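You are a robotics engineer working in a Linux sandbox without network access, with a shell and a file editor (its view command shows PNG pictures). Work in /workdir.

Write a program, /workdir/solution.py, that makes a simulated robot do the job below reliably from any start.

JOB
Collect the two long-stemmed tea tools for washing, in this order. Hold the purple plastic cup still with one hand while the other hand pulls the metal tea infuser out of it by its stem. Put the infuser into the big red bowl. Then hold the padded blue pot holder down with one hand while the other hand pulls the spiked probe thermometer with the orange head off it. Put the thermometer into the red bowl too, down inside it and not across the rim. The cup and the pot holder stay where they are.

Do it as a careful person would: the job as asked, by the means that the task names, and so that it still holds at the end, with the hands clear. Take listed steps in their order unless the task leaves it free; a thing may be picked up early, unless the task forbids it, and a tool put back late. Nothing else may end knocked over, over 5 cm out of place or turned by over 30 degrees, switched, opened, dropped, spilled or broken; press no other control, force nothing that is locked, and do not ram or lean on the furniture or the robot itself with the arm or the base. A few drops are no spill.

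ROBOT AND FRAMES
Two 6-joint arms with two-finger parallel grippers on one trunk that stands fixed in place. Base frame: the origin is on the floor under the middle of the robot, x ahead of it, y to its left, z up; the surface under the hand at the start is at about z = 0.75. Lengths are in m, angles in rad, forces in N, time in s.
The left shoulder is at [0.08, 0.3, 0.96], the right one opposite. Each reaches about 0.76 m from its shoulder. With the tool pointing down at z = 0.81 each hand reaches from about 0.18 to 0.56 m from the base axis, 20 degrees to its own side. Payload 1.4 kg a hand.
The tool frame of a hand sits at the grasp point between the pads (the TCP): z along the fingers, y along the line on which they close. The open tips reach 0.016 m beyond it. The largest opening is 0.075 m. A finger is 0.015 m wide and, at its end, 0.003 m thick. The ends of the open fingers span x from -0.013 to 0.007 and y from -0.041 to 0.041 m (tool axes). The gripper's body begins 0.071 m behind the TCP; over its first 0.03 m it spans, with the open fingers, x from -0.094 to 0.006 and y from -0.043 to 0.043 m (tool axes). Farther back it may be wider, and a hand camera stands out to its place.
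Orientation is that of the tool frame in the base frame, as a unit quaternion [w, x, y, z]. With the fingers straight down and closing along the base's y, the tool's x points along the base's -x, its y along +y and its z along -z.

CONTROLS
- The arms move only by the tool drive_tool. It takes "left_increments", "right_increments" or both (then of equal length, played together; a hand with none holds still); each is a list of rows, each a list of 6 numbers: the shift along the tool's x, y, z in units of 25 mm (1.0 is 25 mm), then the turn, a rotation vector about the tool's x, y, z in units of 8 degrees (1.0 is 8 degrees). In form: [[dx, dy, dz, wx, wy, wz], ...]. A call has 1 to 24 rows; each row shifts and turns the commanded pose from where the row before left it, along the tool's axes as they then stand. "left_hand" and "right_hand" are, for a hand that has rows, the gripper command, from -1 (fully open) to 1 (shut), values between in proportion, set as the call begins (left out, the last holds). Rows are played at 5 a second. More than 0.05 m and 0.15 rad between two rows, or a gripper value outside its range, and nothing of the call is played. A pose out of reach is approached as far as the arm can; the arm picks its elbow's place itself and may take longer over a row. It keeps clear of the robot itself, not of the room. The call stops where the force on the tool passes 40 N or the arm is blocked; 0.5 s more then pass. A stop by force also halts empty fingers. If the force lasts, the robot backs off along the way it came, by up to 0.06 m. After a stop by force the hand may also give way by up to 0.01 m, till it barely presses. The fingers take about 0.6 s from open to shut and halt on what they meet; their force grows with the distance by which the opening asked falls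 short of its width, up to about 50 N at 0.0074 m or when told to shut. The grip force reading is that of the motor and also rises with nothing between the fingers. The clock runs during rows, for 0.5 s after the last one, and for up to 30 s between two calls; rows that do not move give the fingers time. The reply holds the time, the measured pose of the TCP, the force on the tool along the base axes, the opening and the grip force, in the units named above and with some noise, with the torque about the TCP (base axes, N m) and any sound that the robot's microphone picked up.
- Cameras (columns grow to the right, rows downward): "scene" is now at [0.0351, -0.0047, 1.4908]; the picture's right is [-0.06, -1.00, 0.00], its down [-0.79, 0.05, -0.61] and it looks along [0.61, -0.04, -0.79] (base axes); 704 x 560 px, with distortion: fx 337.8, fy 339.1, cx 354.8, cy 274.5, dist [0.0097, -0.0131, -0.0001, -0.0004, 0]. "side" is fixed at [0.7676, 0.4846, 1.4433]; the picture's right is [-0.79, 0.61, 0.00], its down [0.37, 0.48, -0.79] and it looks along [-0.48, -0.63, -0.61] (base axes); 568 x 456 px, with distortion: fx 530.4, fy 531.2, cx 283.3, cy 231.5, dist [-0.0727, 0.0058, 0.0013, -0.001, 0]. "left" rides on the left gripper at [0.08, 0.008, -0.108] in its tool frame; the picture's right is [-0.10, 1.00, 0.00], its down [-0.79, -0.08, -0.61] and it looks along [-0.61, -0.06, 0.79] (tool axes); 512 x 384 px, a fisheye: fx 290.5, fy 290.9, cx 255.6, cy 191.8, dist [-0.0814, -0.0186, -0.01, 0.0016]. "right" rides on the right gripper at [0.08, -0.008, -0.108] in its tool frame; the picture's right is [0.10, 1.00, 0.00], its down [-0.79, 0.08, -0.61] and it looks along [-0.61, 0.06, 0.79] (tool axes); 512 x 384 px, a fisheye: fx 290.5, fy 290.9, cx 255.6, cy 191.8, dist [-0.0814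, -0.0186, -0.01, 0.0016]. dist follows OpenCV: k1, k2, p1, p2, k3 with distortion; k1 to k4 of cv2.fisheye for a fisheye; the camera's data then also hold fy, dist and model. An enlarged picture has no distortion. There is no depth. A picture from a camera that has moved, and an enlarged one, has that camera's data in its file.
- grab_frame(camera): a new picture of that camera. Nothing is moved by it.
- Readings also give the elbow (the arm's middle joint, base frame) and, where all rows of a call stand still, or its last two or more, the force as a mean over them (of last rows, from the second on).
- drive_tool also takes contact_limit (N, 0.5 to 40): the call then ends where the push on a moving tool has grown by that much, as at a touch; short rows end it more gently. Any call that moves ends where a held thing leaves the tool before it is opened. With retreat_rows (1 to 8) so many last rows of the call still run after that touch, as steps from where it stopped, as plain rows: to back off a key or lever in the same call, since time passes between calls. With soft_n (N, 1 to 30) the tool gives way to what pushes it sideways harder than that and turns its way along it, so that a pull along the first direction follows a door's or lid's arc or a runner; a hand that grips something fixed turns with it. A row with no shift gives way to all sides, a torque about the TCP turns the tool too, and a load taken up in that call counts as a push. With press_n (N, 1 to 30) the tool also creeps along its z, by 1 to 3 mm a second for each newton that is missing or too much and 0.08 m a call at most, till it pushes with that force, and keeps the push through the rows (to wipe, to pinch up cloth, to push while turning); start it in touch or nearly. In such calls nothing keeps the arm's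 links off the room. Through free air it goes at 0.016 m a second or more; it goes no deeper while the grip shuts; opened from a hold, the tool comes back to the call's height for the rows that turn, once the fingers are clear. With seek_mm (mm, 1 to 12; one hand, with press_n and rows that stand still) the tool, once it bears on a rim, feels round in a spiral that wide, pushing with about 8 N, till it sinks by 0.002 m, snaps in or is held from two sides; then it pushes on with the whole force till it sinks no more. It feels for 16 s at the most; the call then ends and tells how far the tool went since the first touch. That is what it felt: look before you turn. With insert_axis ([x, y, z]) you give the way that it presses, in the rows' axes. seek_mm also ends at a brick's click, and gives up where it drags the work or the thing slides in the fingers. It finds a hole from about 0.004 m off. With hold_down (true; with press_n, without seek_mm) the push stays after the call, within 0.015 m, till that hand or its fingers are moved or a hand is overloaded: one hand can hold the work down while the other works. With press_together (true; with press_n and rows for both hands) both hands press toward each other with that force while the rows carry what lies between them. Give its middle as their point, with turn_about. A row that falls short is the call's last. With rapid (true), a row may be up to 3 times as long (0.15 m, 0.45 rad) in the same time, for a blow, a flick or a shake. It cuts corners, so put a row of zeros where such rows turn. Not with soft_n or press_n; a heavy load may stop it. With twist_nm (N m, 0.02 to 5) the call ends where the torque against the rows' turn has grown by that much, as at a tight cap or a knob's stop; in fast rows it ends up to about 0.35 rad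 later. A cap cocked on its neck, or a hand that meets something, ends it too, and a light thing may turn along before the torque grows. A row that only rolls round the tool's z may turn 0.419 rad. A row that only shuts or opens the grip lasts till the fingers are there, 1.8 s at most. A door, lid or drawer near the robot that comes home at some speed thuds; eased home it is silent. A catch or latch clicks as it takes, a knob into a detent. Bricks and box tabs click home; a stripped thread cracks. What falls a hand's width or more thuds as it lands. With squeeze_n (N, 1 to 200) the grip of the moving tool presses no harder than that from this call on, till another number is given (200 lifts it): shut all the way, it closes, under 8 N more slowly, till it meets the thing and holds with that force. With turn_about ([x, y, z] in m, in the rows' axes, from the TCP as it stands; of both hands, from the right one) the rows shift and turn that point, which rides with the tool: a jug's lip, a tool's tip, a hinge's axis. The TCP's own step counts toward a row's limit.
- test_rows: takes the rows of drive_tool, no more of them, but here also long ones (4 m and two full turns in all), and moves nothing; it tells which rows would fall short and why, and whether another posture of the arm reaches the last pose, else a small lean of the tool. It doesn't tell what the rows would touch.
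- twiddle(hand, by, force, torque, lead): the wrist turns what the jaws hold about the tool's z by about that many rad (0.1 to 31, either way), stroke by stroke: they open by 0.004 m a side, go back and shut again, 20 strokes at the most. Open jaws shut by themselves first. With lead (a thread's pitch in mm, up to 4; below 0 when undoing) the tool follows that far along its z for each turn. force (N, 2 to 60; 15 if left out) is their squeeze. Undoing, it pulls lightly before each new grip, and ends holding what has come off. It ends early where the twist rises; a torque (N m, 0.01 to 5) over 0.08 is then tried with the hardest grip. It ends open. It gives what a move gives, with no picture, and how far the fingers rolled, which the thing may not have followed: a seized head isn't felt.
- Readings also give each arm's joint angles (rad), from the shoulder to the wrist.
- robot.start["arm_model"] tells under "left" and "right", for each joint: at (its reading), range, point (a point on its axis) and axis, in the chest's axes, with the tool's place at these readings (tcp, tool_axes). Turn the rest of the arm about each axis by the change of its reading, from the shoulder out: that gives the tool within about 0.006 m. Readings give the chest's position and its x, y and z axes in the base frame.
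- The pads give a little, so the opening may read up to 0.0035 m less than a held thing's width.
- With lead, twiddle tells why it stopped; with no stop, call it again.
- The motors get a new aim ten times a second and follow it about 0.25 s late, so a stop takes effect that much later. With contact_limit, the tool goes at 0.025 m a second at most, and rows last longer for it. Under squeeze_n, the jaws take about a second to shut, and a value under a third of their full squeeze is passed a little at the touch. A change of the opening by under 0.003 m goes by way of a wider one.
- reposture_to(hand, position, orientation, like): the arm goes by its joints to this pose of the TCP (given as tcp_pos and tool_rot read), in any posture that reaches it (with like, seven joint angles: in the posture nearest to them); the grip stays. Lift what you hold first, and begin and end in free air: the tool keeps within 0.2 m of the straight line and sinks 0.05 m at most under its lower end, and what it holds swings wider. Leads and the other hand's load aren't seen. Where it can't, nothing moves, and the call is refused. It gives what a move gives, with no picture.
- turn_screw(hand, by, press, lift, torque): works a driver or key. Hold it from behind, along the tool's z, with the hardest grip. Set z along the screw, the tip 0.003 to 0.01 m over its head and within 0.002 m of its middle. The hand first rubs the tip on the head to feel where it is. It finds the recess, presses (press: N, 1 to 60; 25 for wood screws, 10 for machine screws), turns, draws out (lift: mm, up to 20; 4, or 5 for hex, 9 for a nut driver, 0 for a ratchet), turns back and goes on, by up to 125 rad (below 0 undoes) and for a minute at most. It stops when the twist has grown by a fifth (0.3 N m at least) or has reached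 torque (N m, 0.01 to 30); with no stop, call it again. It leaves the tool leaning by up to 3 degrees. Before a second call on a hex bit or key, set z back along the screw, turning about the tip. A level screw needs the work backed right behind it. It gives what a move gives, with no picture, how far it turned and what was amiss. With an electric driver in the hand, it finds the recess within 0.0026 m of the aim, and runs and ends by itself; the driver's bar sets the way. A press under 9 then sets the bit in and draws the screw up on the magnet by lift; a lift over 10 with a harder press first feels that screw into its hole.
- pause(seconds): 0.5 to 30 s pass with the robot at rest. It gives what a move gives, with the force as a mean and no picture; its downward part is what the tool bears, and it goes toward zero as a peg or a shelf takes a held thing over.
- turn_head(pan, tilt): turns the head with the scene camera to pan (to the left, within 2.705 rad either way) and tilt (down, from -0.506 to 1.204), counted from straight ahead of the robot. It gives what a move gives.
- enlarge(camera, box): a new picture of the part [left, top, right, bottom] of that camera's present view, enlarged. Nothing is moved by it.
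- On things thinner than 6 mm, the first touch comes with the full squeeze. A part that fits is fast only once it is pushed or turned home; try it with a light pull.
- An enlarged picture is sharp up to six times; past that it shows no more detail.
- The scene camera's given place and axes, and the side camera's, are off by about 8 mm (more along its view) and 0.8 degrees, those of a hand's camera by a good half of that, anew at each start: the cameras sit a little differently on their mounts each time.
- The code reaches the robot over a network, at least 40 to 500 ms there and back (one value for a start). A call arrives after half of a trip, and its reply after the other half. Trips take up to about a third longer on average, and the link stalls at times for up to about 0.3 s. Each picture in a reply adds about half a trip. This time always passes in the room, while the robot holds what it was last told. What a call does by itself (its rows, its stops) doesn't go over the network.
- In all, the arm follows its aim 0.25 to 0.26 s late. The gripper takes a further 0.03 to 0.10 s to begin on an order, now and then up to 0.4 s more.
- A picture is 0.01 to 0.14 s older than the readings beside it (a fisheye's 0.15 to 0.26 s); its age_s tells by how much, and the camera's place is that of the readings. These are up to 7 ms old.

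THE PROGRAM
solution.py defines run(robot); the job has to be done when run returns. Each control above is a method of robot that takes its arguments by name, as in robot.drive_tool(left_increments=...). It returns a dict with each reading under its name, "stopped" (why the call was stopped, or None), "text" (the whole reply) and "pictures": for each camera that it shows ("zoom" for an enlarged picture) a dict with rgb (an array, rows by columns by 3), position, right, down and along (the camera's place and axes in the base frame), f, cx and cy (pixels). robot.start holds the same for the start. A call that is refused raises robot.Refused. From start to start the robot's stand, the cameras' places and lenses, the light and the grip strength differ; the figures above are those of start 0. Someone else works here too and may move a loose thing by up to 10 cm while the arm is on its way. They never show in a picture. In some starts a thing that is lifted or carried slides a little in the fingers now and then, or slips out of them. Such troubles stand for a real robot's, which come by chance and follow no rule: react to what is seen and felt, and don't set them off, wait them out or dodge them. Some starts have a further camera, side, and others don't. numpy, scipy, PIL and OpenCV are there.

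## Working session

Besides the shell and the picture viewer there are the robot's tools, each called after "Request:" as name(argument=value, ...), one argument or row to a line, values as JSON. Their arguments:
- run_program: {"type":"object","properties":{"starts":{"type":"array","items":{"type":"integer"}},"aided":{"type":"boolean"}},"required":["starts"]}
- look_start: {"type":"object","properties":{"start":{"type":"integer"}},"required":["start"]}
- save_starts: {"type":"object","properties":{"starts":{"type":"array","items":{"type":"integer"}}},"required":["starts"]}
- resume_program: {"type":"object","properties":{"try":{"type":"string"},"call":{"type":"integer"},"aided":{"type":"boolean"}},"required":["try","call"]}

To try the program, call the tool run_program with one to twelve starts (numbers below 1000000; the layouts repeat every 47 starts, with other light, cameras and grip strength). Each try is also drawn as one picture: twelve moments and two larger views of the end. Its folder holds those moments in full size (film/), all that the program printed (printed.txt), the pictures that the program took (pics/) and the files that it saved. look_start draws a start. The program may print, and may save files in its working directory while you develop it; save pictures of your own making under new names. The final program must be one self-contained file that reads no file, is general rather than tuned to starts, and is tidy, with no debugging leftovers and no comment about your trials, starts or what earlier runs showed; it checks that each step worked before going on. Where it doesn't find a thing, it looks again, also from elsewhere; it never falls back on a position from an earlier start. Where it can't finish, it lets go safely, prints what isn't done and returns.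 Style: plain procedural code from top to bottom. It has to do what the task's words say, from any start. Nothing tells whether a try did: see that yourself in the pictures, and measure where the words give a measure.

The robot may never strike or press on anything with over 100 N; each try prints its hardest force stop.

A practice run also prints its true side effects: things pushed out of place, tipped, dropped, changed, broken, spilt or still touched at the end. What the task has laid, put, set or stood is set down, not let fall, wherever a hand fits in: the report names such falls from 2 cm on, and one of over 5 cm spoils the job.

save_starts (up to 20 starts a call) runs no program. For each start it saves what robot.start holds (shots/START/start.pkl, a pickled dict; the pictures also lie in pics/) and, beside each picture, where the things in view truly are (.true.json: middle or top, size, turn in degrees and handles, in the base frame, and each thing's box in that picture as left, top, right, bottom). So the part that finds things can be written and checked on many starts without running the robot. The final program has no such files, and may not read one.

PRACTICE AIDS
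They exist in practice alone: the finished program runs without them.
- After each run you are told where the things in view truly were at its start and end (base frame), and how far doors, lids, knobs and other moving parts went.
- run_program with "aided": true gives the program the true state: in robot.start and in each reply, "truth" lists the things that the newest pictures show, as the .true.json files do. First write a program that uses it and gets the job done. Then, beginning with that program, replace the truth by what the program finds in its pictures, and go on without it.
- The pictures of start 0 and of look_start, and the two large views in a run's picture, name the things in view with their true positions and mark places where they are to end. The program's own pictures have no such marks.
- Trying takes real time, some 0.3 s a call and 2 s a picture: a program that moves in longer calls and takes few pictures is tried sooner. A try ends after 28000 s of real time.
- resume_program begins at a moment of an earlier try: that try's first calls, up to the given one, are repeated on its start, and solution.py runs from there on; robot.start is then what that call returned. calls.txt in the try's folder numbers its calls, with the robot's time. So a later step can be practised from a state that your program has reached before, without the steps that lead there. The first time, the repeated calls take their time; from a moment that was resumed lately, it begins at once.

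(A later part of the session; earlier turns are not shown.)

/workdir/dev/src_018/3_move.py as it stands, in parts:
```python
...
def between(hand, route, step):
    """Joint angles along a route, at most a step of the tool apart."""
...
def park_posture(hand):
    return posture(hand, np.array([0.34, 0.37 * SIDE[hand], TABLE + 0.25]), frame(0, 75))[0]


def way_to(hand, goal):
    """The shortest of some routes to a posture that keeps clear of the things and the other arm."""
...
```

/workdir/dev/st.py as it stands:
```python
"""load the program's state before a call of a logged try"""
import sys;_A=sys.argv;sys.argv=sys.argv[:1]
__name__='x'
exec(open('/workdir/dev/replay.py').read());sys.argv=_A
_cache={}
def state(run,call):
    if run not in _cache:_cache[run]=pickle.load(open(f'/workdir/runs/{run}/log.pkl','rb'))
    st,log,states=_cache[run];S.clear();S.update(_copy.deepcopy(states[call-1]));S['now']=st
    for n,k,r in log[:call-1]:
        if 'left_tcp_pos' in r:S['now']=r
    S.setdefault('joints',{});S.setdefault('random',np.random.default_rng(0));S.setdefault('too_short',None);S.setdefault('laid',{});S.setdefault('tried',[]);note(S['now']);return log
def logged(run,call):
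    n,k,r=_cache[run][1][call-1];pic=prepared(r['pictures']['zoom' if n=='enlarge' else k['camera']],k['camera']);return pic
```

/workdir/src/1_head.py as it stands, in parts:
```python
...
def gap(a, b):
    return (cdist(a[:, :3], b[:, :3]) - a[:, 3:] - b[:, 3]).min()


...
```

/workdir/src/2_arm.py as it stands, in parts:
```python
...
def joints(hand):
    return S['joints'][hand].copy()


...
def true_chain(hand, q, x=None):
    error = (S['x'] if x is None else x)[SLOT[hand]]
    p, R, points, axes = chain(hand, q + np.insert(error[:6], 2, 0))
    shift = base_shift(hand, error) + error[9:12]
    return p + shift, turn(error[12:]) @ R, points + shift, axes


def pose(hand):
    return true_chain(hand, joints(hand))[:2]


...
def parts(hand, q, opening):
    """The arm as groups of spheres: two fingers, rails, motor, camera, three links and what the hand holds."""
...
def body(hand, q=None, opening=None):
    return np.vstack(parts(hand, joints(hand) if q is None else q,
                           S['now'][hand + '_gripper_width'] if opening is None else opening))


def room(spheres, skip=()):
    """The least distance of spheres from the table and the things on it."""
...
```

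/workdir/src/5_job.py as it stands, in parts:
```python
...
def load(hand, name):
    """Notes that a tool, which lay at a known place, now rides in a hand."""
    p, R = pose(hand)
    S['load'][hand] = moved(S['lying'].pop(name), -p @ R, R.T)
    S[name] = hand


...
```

Request:
run_program(
  starts=[38,7,55,56],
  aided=true,
)

```text
start 38: the program ran to its end; ended at 319 s after 148 calls; force stops 0; side effects: none; picture: runs/021_start38/film.png
truly, at the start (base frame, m): purple plastic cup middle [0.66, 0.1, 0.798], turned -90.0 degrees; tea infuser middle [0.66, 0.1, 0.824], turned -90.0 degrees; popcorn bowl top [0.5, -0.1, 0.76], turned -90.0 degrees; pot holder middle [0.48, 0.119, 0.758], turned -90.0 degrees; probe thermometer middle [0.48, 0.106, 0.77], turned -90.0 degrees; popcorn bowl middle [0.5, -0.1, 0.805], turned -90.0 degrees; cork placemat middle [0.48, -0.2, 0.752], turned -90.0 degrees; cork placemat middle [0.48, 0.4, 0.752], turned -90.0 degrees; slice of bread middle [0.779, 0.336, 0.771]; bread board middle [0.78, 0.395, 0.757], turned -90.0 degrees; slice of bread middle [0.779, 0.454, 0.771]
truly, at the end (base frame, m): purple plastic cup middle [0.66, 0.1, 0.798], turned -90.0 degrees; tea infuser middle [0.51, -0.089, 0.792], turned -90.0 degrees; popcorn bowl top [0.5, -0.1, 0.76], turned -90.0 degrees; pot holder middle [0.48, 0.118, 0.757], turned -90.0 degrees; probe thermometer middle [0.477, 0.106, 0.77], turned -89.0 degrees; popcorn bowl middle [0.5, -0.1, 0.805], turned -90.0 degrees; cork placemat middle [0.48, 0.401, 0.752], turned -90.0 degrees; cork placemat middle [0.48, -0.2, 0.752], turned -90.0 degrees; slice of bread middle [0.779, 0.336, 0.771]; bread board middle [0.78, 0.395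, 0.757], turned -90.0 degrees; slice of bread middle [0.779, 0.454, 0.771]
STEP clear_hands [] at call 140 bowl unknown t 311.1
   [141] scene dtcp  {'cup': [0, 0, 0], 'bowl': [0, 0, 0]} [(9, {'cup': 0.4, 'bowl': 0.3})] 1 
Trouble: the right arm was stopped: out of reach
STEP clear_hands [] at call 142 bowl unknown t 313.0
   [143] scene dtcp  {'cup': [0, 0, 0], 'bowl': [0, 0, 0]} [(9, {'cup': 0.4, 'bowl': 0.3})] 1 
Trouble: the right arm was stopped: out of reach
STEP clear_hands [] at call 144 bowl unknown t 314.9
   [145] scene dtcp  {'cup': [0, 0, 0], 'bowl': [0, 0, 0]} [(9, {'cup': 0.4, 'bowl': 0.4})] 1 
Trouble: the right arm was stopped: out of reach
STEP clear_hands [] at call 146 bowl unknown t 316.8
   [147] scene dtcp  {'cup': [0, 0, 0], 'bowl': [0, 0, 0]} [(9, {'cup': 0.4, 'bowl': 0.3})] 1 
Trouble: the right arm was stopped: out of reach
The infuser is in the bowl.
Not done: the thermometer is not in the bowl.
cpu 54.068007856 est {'cup': [0.6619, 0.1012, 0.752, -0.0637], 'bowl': [0.503, -0.0992, 0.7541, 0.5723], 'pad': [0.4706, 0.1185, 0.7496, 0.0067], 'head': [0.4817, 0.1636, 0.7611, 4.717]}

start 7: the program ran to its end; ended at 453 s after 198 calls; force stops 0; side effects: none; picture: runs/021_start7/film.png
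truly, at the start (base frame, m): purple plastic cup middle [0.61, 0.15, 0.798], turned -90.0 degrees; tea infuser middle [0.61, 0.15, 0.824], turned -90.0 degrees; popcorn bowl top [0.45, -0.05, 0.76], turned -90.0 degrees; pot holder middle [0.43, 0.169, 0.758], turned -90.0 degrees; probe thermometer middle [0.43, 0.156, 0.77], turned -90.0 degrees; popcorn bowl middle [0.45, -0.05, 0.805], turned -90.0 degrees; cork placemat middle [0.43, -0.15, 0.752], turned -90.0 degrees; cork placemat middle [0.43, 0.45, 0.752], turned -90.0 degrees; slice of bread middle [0.729, 0.386, 0.771]; bread board middle [0.73, 0.445, 0.757], turned -90.0 degrees; slice of bread middle [0.729, 0.504, 0.771]
truly, at the end (base frame, m): purple plastic cup middle [0.61, 0.15, 0.798], turned -90.0 degrees; tea infuser middle [0.447, -0.041, 0.788], turned -142.0 degrees; popcorn bowl top [0.45, -0.05, 0.76], turned -90.0 degrees; pot holder middle [0.431, 0.168, 0.757], turned -90.0 degrees; probe thermometer middle [0.475, -0.047, 0.814], turned 4.0 degrees; popcorn bowl middle [0.45, -0.05, 0.805], turned -90.0 degrees; cork placemat middle [0.431, 0.451, 0.752], turned -90.0 degrees; cork placemat middle [0.43, -0.15, 0.752], turned -90.0 degrees
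ht left [ 0.413 -0.053  0.837] err [-0.8  1.4 -3.8] [ 0.   0.7 -0.3] room 0.030 gap 0.198
   [186] contact move [-0.1 -0.3  2.6] [-0.4, 1.0, 0.7]
   [187] contact move [1.1 1.  1.2] [-2.8, 2.9, -0.4]
   [188] contact move [ 0.6 -1.2  2.7] [1.2, 0.1, 1.1]
   [189] contact move [1.6 0.2 2.8] [-0.9, 0.3, 1.6]
   [190] contact move [ 0.5 -1.7  5.2] [-0.2, 2.5, 1.0]
   [191] contact move [ 0.5 -0.3  0.1] [0.3, 0.6, 0.3]
STEP find_tool ['thermometer'] at call 194 bowl unknown t 448.7
   [195] scene dtcp  {'cup': [0, 0, 0], 'bowl': [0, 0, 0], 'pad': [0, 0, 0]} [(15, {'cup': 0.5, 'bowl': 0.5, 'pad': 0.2})] 1 
filling 16.1 27.9
STEP clear_hands [] at call 195 bowl bowl t 448.7
   [196] scene dtcp  {'cup': [0, 0, 0], 'bowl': [0, 0, 0], 'pad': [0, 0, 0]} [(16, {'cup': 0.5, 'bowl': 0.6, 'pad': 0.2})] 1 
The infuser is in the bowl.
The thermometer is in the bowl.
cpu 63.385698434 est {'cup': [0.6112, 0.152, 0.7521, 0.1493], 'bowl': [0.4512, -0.0485, 0.7541, 0.7186], 'pad': [0.422, 0.1714, 0.7475, 1.5642], 'head': [0.4581, 0.3305, 0.752, 1.8149]}

start 55: the program ran to its end; ended at 502 s after 221 calls; force stops 0; side effects: none; picture: runs/021_start55/film.png
truly, at the start (base frame, m): purple plastic cup middle [0.66, 0.1, 0.798], turned -90.0 degrees; tea infuser middle [0.66, 0.1, 0.824], turned -90.0 degrees; popcorn bowl top [0.5, -0.1, 0.76], turned -90.0 degrees; pot holder middle [0.48, 0.119, 0.758], turned -90.0 degrees; probe thermometer middle [0.48, 0.106, 0.77], turned -90.0 degrees; popcorn bowl middle [0.5, -0.1, 0.805], turned -90.0 degrees; cork placemat middle [0.48, 0.4, 0.752], turned -90.0 degrees; cork placemat middle [0.48, -0.2, 0.752], turned -90.0 degrees; slice of bread middle [0.779, 0.336, 0.771]; bread board middle [0.78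, 0.395, 0.757], turned -90.0 degrees; slice of bread middle [0.779, 0.454, 0.771]
truly, at the end (base frame, m): purple plastic cup middle [0.66, 0.099, 0.798], turned -90.0 degrees; tea infuser middle [0.514, -0.099, 0.79], turned -134.0 degrees; popcorn bowl top [0.5, -0.1, 0.76], turned -90.0 degrees; pot holder middle [0.488, 0.107, 0.756], turned -92.0 degrees; probe thermometer middle [0.506, -0.125, 0.814], turned -81.0 degrees; popcorn bowl middle [0.5, -0.1, 0.805], turned -90.0 degrees; cork placemat middle [0.48, 0.4, 0.752], turned -90.0 degrees; cork placemat middle [0.48, -0.2, 0.752], turned -90.0 degrees
.492 -0.063  0.838] err [ 0.4 -0.2  0.1] [ 0.2  0.  -0. ] room 0.030 gap 0.231
   [209] contact move [-0.7  0.7 -4. ] [-0.6, -0.5, 0.7]
   [210] contact move [-1.6 -0.8 -1.1] [-4.8, 3.4, 0.0]
   [211] contact move [ 0.5  0.  -0.3] [-3.4, 2.7, 1.1]
   [212] contact move [ 1.4 -2.6  2.6] [-0.2, -2.1, 2.5]
   [213] contact move [ 3.2 -3.2  5.5] [-3.0, 2.1, 2.4]
   [214] contact move [ 0.9 -1.  -1. ] [0.7, -1.8, 1.0]
STEP find_tool ['thermometer'] at call 217 bowl unknown t 497.4
   [218] scene dtcp  {'cup': [0, 0, 0], 'bowl': [0, 0, 0], 'pad': [0, 0, 0]} [(14, {'cup': 0.4, 'bowl': 0.6, 'pad': 0.1})] 1 
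filling 24.7 36.6
STEP clear_hands [] at call 218 bowl bowl t 497.4
   [219] scene dtcp  {'cup': [0, 0, 0], 'bowl': [0, 0, 0], 'pad': [0, 0, 0]} [(14, {'cup': 0.4, 'bowl': 0.6, 'pad': 0.1})] 1 
The infuser is in the bowl.
The thermometer is in the bowl.
cpu 68.413657062 est {'cup': [0.6614, 0.1004, 0.7527, 1.4797], 'bowl': [0.5021, -0.0993, 0.7542, 0.5107], 'pad': [0.4798, 0.1084, 0.7467, 1.5407], 'head': [0.554, 0.2653, 0.7517, 1.7201]}

start 56: the program ran to its end; ended at 493 s after 234 calls; force stops 0; side effects: none; picture: runs/021_start56/film.png
truly, at the start (base frame, m): purple plastic cup middle [0.61, 0.1, 0.798], turned -90.0 degrees; tea infuser middle [0.61, 0.1, 0.824], turned -90.0 degrees; popcorn bowl top [0.45, -0.1, 0.76], turned -90.0 degrees; pot holder middle [0.43, 0.119, 0.758], turned -90.0 degrees; probe thermometer middle [0.43, 0.106, 0.77], turned -90.0 degrees; popcorn bowl middle [0.45, -0.1, 0.805], turned -90.0 degrees; cork placemat middle [0.43, -0.2, 0.752], turned -90.0 degrees; cork placemat middle [0.43, 0.4, 0.752], turned -90.0 degrees; slice of bread middle [0.729, 0.336, 0.771]; bread board middle [0.73, 0.395, 0.757], turned -90.0 degrees; slice of bread middle [0.729, 0.454, 0.771]
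truly, at the end (base frame, m): purple plastic cup middle [0.613, 0.1, 0.798], turned -91.0 degrees; tea infuser middle [0.448, -0.105, 0.789], turned -35.0 degrees; popcorn bowl top [0.458, -0.101, 0.76], turned -89.0 degrees; pot holder middle [0.43, 0.118, 0.757], turned -90.0 degrees; probe thermometer middle [0.479, -0.11, 0.815], turned -27.0 degrees; popcorn bowl middle [0.458, -0.101, 0.805], turned -89.0 degrees; cork placemat middle [0.43, 0.401, 0.752], turned -90.0 degrees; cork placemat middle [0.44, -0.201, 0.752], turned -89.0 degrees
 0.  0.1] room 0.030 gap 0.212
   [221] contact move [1.1 0.9 1. ] [-0.1, 0.1, 0.8]
   [222] contact move [-0.7 -0.4  0.9] [-0.2, 0.0, 1.3]
   [223] contact move [0.8 1.1 1.8] [-1.1, 0.0, 0.8]
   [224] contact move [-0.  -0.8  1.4] [1.3, -1.1, 1.4]
   [225] contact move [ 2.7 -1.7  3.8] [-0.3, 1.2, 1.9]
   [226] contact move [ 3.3 -3.9  6.7] [1.5, -0.2, 2.3]
   [227] contact move [-0.  -0.5  0.1] [-1.6, 0.6, 1.0]
STEP find_tool ['thermometer'] at call 230 bowl unknown t 488.8
   [231] scene dtcp  {'cup': [0, 0, 0], 'bowl': [0, 0, 0], 'pad': [0, 0, 0]} [(16, {'cup': 0.5, 'bowl': 0.8, 'pad': 0.2})] 1 
filling 21.2 35.9
STEP clear_hands [] at call 231 bowl bowl t 488.8
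   [232] scene dtcp  {'cup': [0, 0, 0], 'bowl': [0, 0, 0], 'pad': [0, 0, 0]} [(16, {'cup': 0.5, 'bowl': 0.7, 'pad': 0.2})] 1 
The infuser is in the bowl.
The thermometer is in the bowl.
cpu 74.002860863 est {'cup': [0.6153, 0.1018, 0.7514, 1.603], 'bowl': [0.4593, -0.0996, 0.7539, 0.6434], 'pad': [0.4217, 0.1209, 0.7482, 1.5601], 'head': [0.5466, 0.2474, 0.7536, 4.9357]}
```

```bash
cd /workdir && grep -v "^ *$" runs/021_start38/printed.txt | sed -n '/STEP pick_up \[.thermometer/,$p' | head -60 | cut -c1-210; python3 - <<'EOF'
import pickle,numpy as np
np.set_printoptions(suppress=True,precision=3,linewidth=200)
st,log,states=pickle.load(open('runs/021_start38/log.pkl','rb'))
n=0
for c,(nm,k,r) in enumerate(log,1):
    if 'out of reach' in r.get('text','') and n<2:
        n+=1;print(c,nm,np.array(k.get('right_increments')));print(r['text'])
EOF
for s in 7 55 56; do echo == $s; grep "SHUFFLE\|Trouble\|TRUTH\|spot_\|look_around" runs/021_start$s/printed.txt | cut -c1-150; done
```

```text
STEP pick_up ['thermometer'] at call 106 bowl out t 244.3
plan_pick (np.float64(0.0917330235574703), 'left', ({'opening': 0.05, 'widths': (0.012, 0.033), 'x': 0.008}, 0, np.float64(85.38536750211317), np.float64(1.0605590529091629)))
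plan_press [ -0.062  -0.008  21.053  57.119 -89.226] 0.3
   [110] right dtcp [-3.0, -1.0, -3.0] {'cup': [0, 0, 0], 'pad': [-1, 0, 0], 'head': [0, 0, 0]} [(12, {'cup': 0.3, 'pad': 0.2, 'head': 0.4})] 1 
   [111] scene dtcp  {'cup': [0, 0, 0], 'bowl': [0, 0, 0], 'pad': [0, 0, 0]} [(13, {'cup': 0.7, 'bowl': 0.3, 'pad': 0.1})] 1 
   [112-112] straight right [0.398 0.114 0.783] err [ 2.4 -2.5 -1.6] [-0.2 -0.  -0.3] room 0.030 gap 0.142
   [113] contact move [11.9 13.4 25.5] [0.9, -1.3, 6.6]
press [-0.0023 -0.0004 -0.0001] [0.9, -1.3, 6.6]
   [116] left dtcp [2.0, -1.0, -1.0] {'cup': [0, 0, 0], 'bowl': [0, 0, 0], 'head': [0, 0, 0]} [(52, {'cup': 0.6, 'bowl': 0.7, 'head': 0.3})] 4 [(50, {'cup': 0.5, 'bowl': 0.6, 'head': 0.3})]
   [118] left dtcp [0.0, 0.0, -0.0] {'cup': [-1, 0, 0], 'bowl': [0, 0, 0], 'head': [0, 0, 0]} [(34, {'cup': 0.4, 'bowl': 1.4, 'head': 0.3})] 1 
   [119-119] straight left [0.482 0.157 0.781] err [-0.7  0.5 -0.5] [ 0.  -0.2  0.4] room 0.030 gap 0.032
   [120] grip left 0.0275 True
   [121] left dtcp [0.0, -0.0, -0.0] {'head': [-1, 0, 0]} [(2, {'head': 0.2})] 1 
   [122] STOPPED stopped in row 12 (left hand): the held thing left the tool; the commanded pose is now the measured one
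Trouble: the left arm was stopped: stopped in row 12 (left hand): the held thing left the tool; the commanded pose is now the measured one
STEP clear_hands [] at call 122 bowl left t 288.9
   [123] grip left 0.0 False
   [125] scene dtcp  {'cup': [1, -1, 0], 'bowl': [0, 0, 0]} [(13, {'cup': 0.5, 'bowl': 0.4})] 1 
Trouble: the right arm was stopped: out of reach
STEP clear_hands [] at call 126 bowl unknown t 297.3
   [127] scene dtcp  {'cup': [0, 0, 0], 'bowl': [0, 0, 0]} [(15, {'cup': 0.4, 'bowl': 0.4})] 1 
Trouble: the right arm was stopped: out of reach
STEP clear_hands [] at call 128 bowl unknown t 299.2
   [129] scene dtcp  {'cup': [0, 0, 0], 'bowl': [0, 0, 0]} [(13, {'cup': 0.4, 'bowl': 0.3})] 1 
Trouble: the right arm was stopped: out of reach
STEP clear_hands [] at call 130 bowl unknown t 301.0
   [131] scene dtcp  {'cup': [0, 0, 0], 'bowl': [0, 0, 0]} [(13, {'cup': 0.4, 'bowl': 0.3})] 1 
Trouble: the right arm was stopped: out of reach
STEP clear_hands [] at call 132 bowl unknown t 303.1
   [133] scene dtcp  {'cup': [0, 0, 0], 'bowl': [0, 0, 0]} [(13, {'cup': 0.4, 'bowl': 0.4})] 1 
Trouble: the right arm was stopped: out of reach
STEP clear_hands [] at call 134 bowl unknown t 305.2
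   [135] scene dtcp  {'cup': [0, 0, 0], 'bowl': [0, 0, 0]} [(12, {'cup': 0.4, 'bowl': 0.4})] 1 
Trouble: the right arm was stopped: out of reach
STEP clear_hands [] at call 136 bowl unknown t 307.1
   [137] scene dtcp  {'cup': [0, 0, 0], 'bowl': [0, 0, 0]} [(11, {'cup': 0.4, 'bowl': 0.3})] 1 
Trouble: the right arm was stopped: out of reach
STEP clear_hands [] at call 138 bowl unknown t 309.1
   [139] scene dtcp  {'cup': [0, 0, 0], 'bowl': [0, 0, 0]} [(11, {'cup': 0.4, 'bowl': 0.3})] 1 
Trouble: the right arm was stopped: out of reach
STEP clear_hands [] at call 140 bowl unknown t 311.1
   [141] scene dtcp  {'cup': [0, 0, 0], 'bowl': [0, 0, 0]} [(9, {'cup': 0.4, 'bowl': 0.3})] 1 
Trouble: the right arm was stopped: out of reach
STEP clear_hands [] at call 142 bowl unknown t 313.0
   [143] scene dtcp  {'cup': [0, 0, 0], 'bowl': [0, 0, 0]} [(9, {'cup': 0.4, 'bowl': 0.3})] 1 
Trouble: the right arm was stopped: out of reach
STEP clear_hands [] at call 144 bowl unknown t 314.9
   [145] scene dtcp  {'cup': [0, 0, 0], 'bowl': [0, 0, 0]} [(9, {'cup': 0.4, 'bowl': 0.4})] 1 
Trouble: the right arm was stopped: out of reach
STEP clear_hands [] at call 146 bowl unknown t 316.8
   [147] scene dtcp  {'cup': [0, 0, 0], 'bowl': [0, 0, 0]} [(9, {'cup': 0.4, 'bowl': 0.3})] 1 
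Trouble: the right arm was stopped: out of reach
The infuser is in the bowl.
Not done: the thermometer is not in the bowl.
cpu 54.068007856 est {'cup': [0.6619, 0.1012, 0.752, -0.0637], 'bowl': [0.503, -0.0992, 0.7541, 0.5723], 'pad': [0.4706, 0.1185, 0.7496, 0.0067], 'head': [0.4817, 0.1636, 0.7611, 4.717]}
126 drive_tool [[ 0.333  0.044 -0.8   -0.024  0.079 -0.051]
 [ 0.275 -0.07  -0.799 -0.004 -0.001  0.001]
 [ 0.314 -0.028 -0.779 -0.004 -0.001  0.001]
 [ 0.35   0.013 -0.756 -0.003 -0.001  0.001]
 [ 1.277 -0.612  0.12  -0.149  0.265  0.627]
 [ 1.173 -0.599  0.025 -0.105  0.266  0.601]
 [ 1.138 -0.612 -0.01  -0.096  0.259  0.612]
 [ 1.102 -0.623 -0.044 -0.087  0.252  0.622]
 [ 1.064 -0.631 -0.076 -0.078  0.244  0.632]
 [ 1.026 -0.636 -0.106 -0.07   0.235  0.641]
 [ 0.987 -0.639 -0.135 -0.062  0.226  0.651]
 [ 0.948 -0.64  -0.161 -0.055  0.217  0.66 ]
 [ 0.908 -0.638 -0.186 -0.049  0.206  0.668]
 [ 0.868 -0.633 -0.209 -0.043  0.196  0.677]
 [ 0.828 -0.626 -0.23  -0.038  0.184  0.685]
 [ 0.788 -0.617 -0.249 -0.033  0.173  0.693]
 [ 0.749 -0.606 -0.266 -0.03   0.161  0.7  ]
 [ 0.711 -0.592 -0.281 -0.027  0.149  0.707]
 [ 0.673 -0.577 -0.294 -0.025  0.136  0.713]
 [ 0.636 -0.559 -0.305 -0.023  0.123  0.72 ]
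 [ 0.6   -0.54  -0.314 -0.023  0.111  0.725]
 [ 0.565 -0.52  -0.321 -0.023  0.098  0.731]
 [ 0.532 -0.497 -0.326 -0.025  0.085  0.736]
 [ 0.     0.     0.     0.     0.     0.   ]]
t: 297.3
left_tcp_pos: [0.4786, 0.1648, 0.8258]
left_tool_rot: [0.011, 0.709, 0.703, -0.046]
left_ft_force: [-1.0, 0.8, 0.3]
left_ft_torque: [0.0, 0.01, -0.02]
left_gripper_width: 0.0
left_grip_force: 0.0
left_joint angles: [0.37, 0.836, 0.0, 1.25, 1.073, 1.478, -1.21]
left_elbow: [0.261, 0.222, 1.137]
right_tcp_pos: [0.3726, 0.1154, 0.9037]
right_tool_rot: [-0.324, 0.728, -0.582, 0.164]
right_ft_force: [2.3, 4.5, 0.3]
right_ft_torque: [0.04, 0.02, 0.05]
right_gripper_width: 0.0
right_grip_force: 16.8
right_joint angles: [1.121, 0.625, 0.0, 1.515, 0.386, 2.019, -0.817]
right_elbow: [0.1359, -0.1429, 1.174]
right hand out of reach, approached as far as the arm can: row 3 (row 3: the arm would meet the other arm; short by 0.021 m and 0.0 rad)
right joints allow a turn about the tool's z of: [0.0, -1.222]
chest position: [0.0, -0.0001, 0.96]
chest axes: [[1.0, 0.0, 0.0], [0.0, 1.0, 0.0], [0.0, 0.0, 1.0]]
head pan, tilt: [0.002, 0.92]
128 drive_tool [[ 0.243 -0.131 -0.983  0.011  0.004  0.003]
 [ 0.273 -0.073 -0.8   -0.004 -0.002  0.001]
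 [ 0.308 -0.036 -0.779 -0.004 -0.002  0.001]
 [ 0.341  0.001 -0.754 -0.004 -0.001  0.001]
 [ 1.215 -0.522  0.191 -0.151  0.271  0.625]
 [ 1.118 -0.519  0.103 -0.106  0.272  0.6  ]
 [ 1.085 -0.537  0.07  -0.097  0.265  0.611]
 [ 1.05  -0.553  0.039 -0.088  0.257  0.621]
 [ 1.014 -0.566  0.009 -0.079  0.249  0.631]
 [ 0.977 -0.577 -0.02  -0.071  0.24   0.641]
 [ 0.939 -0.586 -0.048 -0.064  0.231  0.651]
 [ 0.9   -0.593 -0.074 -0.056  0.221  0.66 ]
 [ 0.861 -0.597 -0.099 -0.05   0.21   0.669]
 [ 0.821 -0.599 -0.122 -0.044  0.199  0.678]
 [ 0.781 -0.599 -0.144 -0.039  0.188  0.686]
 [ 0.741 -0.596 -0.164 -0.034  0.176  0.694]
 [ 0.701 -0.591 -0.183 -0.031  0.163  0.702]
 [ 0.662 -0.584 -0.2   -0.028  0.151  0.709]
 [ 0.623 -0.575 -0.216 -0.026  0.138  0.716]
 [ 0.584 -0.564 -0.23  -0.024  0.125  0.722]
 [ 0.546 -0.551 -0.243 -0.024  0.111  0.728]
 [ 0.509 -0.536 -0.255 -0.025  0.098  0.734]
 [ 0.473 -0.519 -0.264 -0.026  0.085  0.739]
 [ 0.     0.     0.     0.     0.     0.   ]]
t: 299.2
left_tcp_pos: [0.4786, 0.1648, 0.8257]
left_tool_rot: [0.011, 0.709, 0.703, -0.046]
left_ft_force: [-0.9, 0.0, 0.5]
left_ft_torque: [0.01, -0.02, 0.03]
left_gripper_width: 0.0
left_grip_force: 0.1
left_joint angles: [0.37, 0.836, 0.0, 1.25, 1.073, 1.478, -1.21]
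left_elbow: [0.261, 0.222, 1.137]
right_tcp_pos: [0.3725, 0.1154, 0.9037]
right_tool_rot: [-0.324, 0.728, -0.582, 0.164]
right_ft_force: [1.8, 4.5, -1.0]
right_ft_torque: [0.02, 0.01, 0.08]
right_gripper_width: 0.0
right_grip_force: 16.8
right_joint angles: [1.121, 0.625, 0.0, 1.515, 0.386, 2.019, -0.817]
right_elbow: [0.1359, -0.1429, 1.174]
right hand out of reach, approached as far as the arm can: row 1 (row 1: the arm would meet the other arm; short by 0.026 m and 0.0 rad)
right joints allow a turn about the tool's z of: [0.0, -1.222]
chest position: [0.0, -0.0001, 0.96]
chest axes: [[1.0, 0.0, 0.0], [0.0, 1.0, 0.0], [0.0, 0.0, 1.0]]
head pan, tilt: [0.002, 0.92]
== 7
SHUFFLE infuser [  0.572  -0.154 -97.719] 0.78
Trouble: shuffled
spot_infuser (0.8, None, None)
STEP look_around [] at call 55 unknown out t 130.1
spot_infuser (0.8, None, None)
spot_infuser (0.8, None, None)
spot_infuser (np.float64(1.0588281054761157), array([ 0.58005602, -0.20086477,  0.762     ]), np.int64(74))
SHUFFLE infuser [   0.607   -0.145 -124.316] 0.84
Trouble: shuffled
spot_infuser (np.float64(1.1581916809082031), array([ 0.59009953, -0.18159087,  0.762     ]), np.int64(48))
SHUFFLE thermometer [  0.494   0.337 103.43 ] 0.52
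Trouble: shuffled
SHUFFLE thermometer [  0.458   0.337 104.624] 1.18
Trouble: shuffled
== 55
SHUFFLE infuser [  0.463  -0.254 -47.474] 0.94
Trouble: shuffled
spot_infuser (np.float64(1.2229065895080566), array([ 0.50545898, -0.29439299,  0.762     ]), np.int64(134))
SHUFFLE infuser [  0.432  -0.277 -58.612] 0.58
Trouble: shuffled
spot_infuser (0.8, None, None)
STEP look_around [] at call 80 unknown out t 182.9
spot_infuser (0.8, None, None)
spot_infuser (0.8, None, None)
spot_infuser (np.float64(0.8517072796821594), array([0.39015533, 0.02694685, 0.762     ]), np.int64(38))
   [100] TRUTH MOVED pot holder [0.482, 0.118, 0.757] [0.497, 0.102, 0.756]
Trouble: the infuser is not in the grip
   [102] TRUTH MOVED pot holder [0.498, 0.102, 0.756] [0.487, 0.107, 0.756]
spot_infuser (np.float64(0.9032982587814331), array([ 0.47058578, -0.30899356,  0.762     ]), np.int64(122))
SHUFFLE thermometer [  0.542   0.273 100.981] 1.05
Trouble: shuffled
SHUFFLE thermometer [  0.554   0.273 100.02 ] 0.13
Trouble: shuffled
== 56
SHUFFLE infuser [  0.577  -0.198 -97.719] 1.65
Trouble: shuffled
spot_infuser (0.8, None, None)
STEP look_around [] at call 55 unknown out t 126.0
spot_infuser (0.8, None, None)
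spot_infuser (0.8, None, None)
spot_infuser (np.float64(1.1142867803573608), array([ 0.57309182, -0.24647177,  0.762     ]), np.int64(80))
   [74] TRUTH MOVED popcorn bowl [0.45, -0.1, 0.805] [0.455, -0.1, 0.805]
SHUFFLE infuser [  0.569  -0.219 -97.368] 1.51
Trouble: shuffled
spot_infuser (0.8, None, None)
STEP look_around [] at call 90 unknown out t 197.5
spot_infuser (0.8, None, None)
spot_infuser (0.8, None, None)
spot_infuser (0.8, None, None)
spot_infuser (0.8, None, None)
spot_infuser (0.8, None, None)
spot_infuser (0.8, None, None)
Trouble: the infuser is not to be seen
spot_infuser (0.8, None, None)
STEP look_around [] at call 108 unknown out t 224.9
spot_infuser (0.8, None, None)
spot_infuser (0.8, None, None)
spot_infuser (np.float64(1.3096905104716918), array([ 0.56617975, -0.25380221,  0.762     ]), np.int64(68))
SHUFFLE thermometer [ 0.523  0.284 99.909] 1.27
Trouble: shuffled
SHUFFLE thermometer [  0.544   0.257 101.73 ] 0.26
Trouble: shuffled
STEP look_around [] at call 201 bowl out t 425.4
```

```bash
cd /workdir && cat > dev/t4.py <<'EOF'
exec(open('/workdir/dev/st.py').read())
log=state('021_start38',126)
names=['f1','f2','rails','motor','lens','upper','fore','wrist']
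def closest(qr):
    A=parts('left',joints('left'),0);B=parts('right',qr,0)
    return min((round(gap(a,b),3),names[i],names[j]) for i,a in enumerate(A[:8]) for j,b in enumerate(B[:8]))
route=way_to('right',park_posture('right'));print(len(route))
for q in between('right',[joints('right')]+route,0.025)[:12]:print(true_chain('right',q)[0],closest(q),room(body('right',q)))
print('direct')
for q in between('right',[joints('right'),park_posture('right')],0.025)[:12]:print(true_chain('right',q)[0],closest(q),room(body('right',q)))
state('021_start38',127);print('stopped at',pose('right')[0],closest(joints('right')))
EOF
python3 dev/t4.py; python3 - <<'EOF'
import pickle,glob,re,collections
C=collections.Counter()
for d in sorted(glob.glob('/workdir/runs/01[2-9]*')+glob.glob('/workdir/runs/02*')):
    try:log=pickle.load(open(d+'/log.pkl','rb'))[1]
    except Exception:continue
    for c,(n,k,r) in enumerate(log,1):
        for l in r.get('text','').split('\n'):
            if 'out of reach' in l and C[d]<2:C[d]+=1;print(d[-12:],c,l[:190])
EOF
ls runs/021_start38/film
```

```text
2
[0.397 0.114 0.873] (np.float64(0.016), 'fore', 'wrist') 0.03
[0.388 0.103 0.889] (np.float64(0.011), 'fore', 'wrist') 0.03
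[0.379 0.09  0.903] (np.float64(0.012), 'fore', 'wrist') 0.03
[0.37  0.077 0.916] (np.float64(0.018), 'fore', 'wrist') 0.03
[0.389 0.05  0.921] (np.float64(0.022), 'fore', 'wrist') 0.03
[0.405 0.022 0.925] (np.float64(0.029), 'fore', 'wrist') 0.03
[ 0.419 -0.006  0.93 ] (np.float64(0.042), 'fore', 'wrist') 0.03
[ 0.43  -0.035  0.934] (np.float64(0.058), 'fore', 'rails') 0.03
[ 0.438 -0.064  0.939] (np.float64(0.076), 'wrist', 'rails') 0.03
[ 0.444 -0.093  0.943] (np.float64(0.101), 'wrist', 'f2') 0.03
[ 0.447 -0.121  0.948] (np.float64(0.125), 'wrist', 'f1') 0.03
[ 0.448 -0.149  0.952] (np.float64(0.146), 'wrist', 'rails') 0.03
direct
[0.425 0.099 0.865] (np.float64(0.01), 'fore', 'wrist') 0.03
[0.441 0.072 0.873] (np.float64(-0.002), 'rails', 'f2') 0.03
[0.455 0.044 0.882] (np.float64(-0.004), 'rails', 'f2') 0.03
[0.466 0.016 0.89 ] (np.float64(-0.002), 'rails', 'f1') 0.016668549092715743
[ 0.475 -0.012  0.897] (np.float64(0.015), 'rails', 'f1') 0.026521334345530882
[ 0.482 -0.041  0.905] (np.float64(0.039), 'wrist', 'rails') 0.03
[ 0.486 -0.07   0.913] (np.float64(0.064), 'fore', 'wrist') 0.03
[ 0.488 -0.098  0.92 ] (np.float64(0.089), 'wrist', 'f1') 0.03
[ 0.488 -0.125  0.927] (np.float64(0.11), 'wrist', 'rails') 0.03
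[ 0.486 -0.152  0.934] (np.float64(0.133), 'wrist', 'rails') 0.03
[ 0.482 -0.179  0.941] (np.float64(0.158), 'wrist', 'rails') 0.03
[ 0.475 -0.204  0.947] (np.float64(0.184), 'wrist', 'rails') 0.03
stopped at [0.388 0.104 0.892] (np.float64(0.009), 'fore', 'wrist')
/016_start31 110 left hand out of reach, approached as far as the arm can: row 1 (row 1: the arm can't take that pose from this posture; short by 0.0 m and 0.052 rad)
/021_start38 126 right hand out of reach, approached as far as the arm can: row 3 (row 3: the arm would meet the other arm; short by 0.021 m and 0.0 rad)
/021_start38 128 right hand out of reach, approached as far as the arm can: row 1 (row 1: the arm would meet the other arm; short by 0.026 m and 0.0 rad)
00_0s.png
01_15s.png
02_38s.png
03_58s.png
04_82s.png
05_102s.png
06_132s.png
07_160s.png
08_192s.png
09_231s.png
10_276s.png
11_319s.png
```

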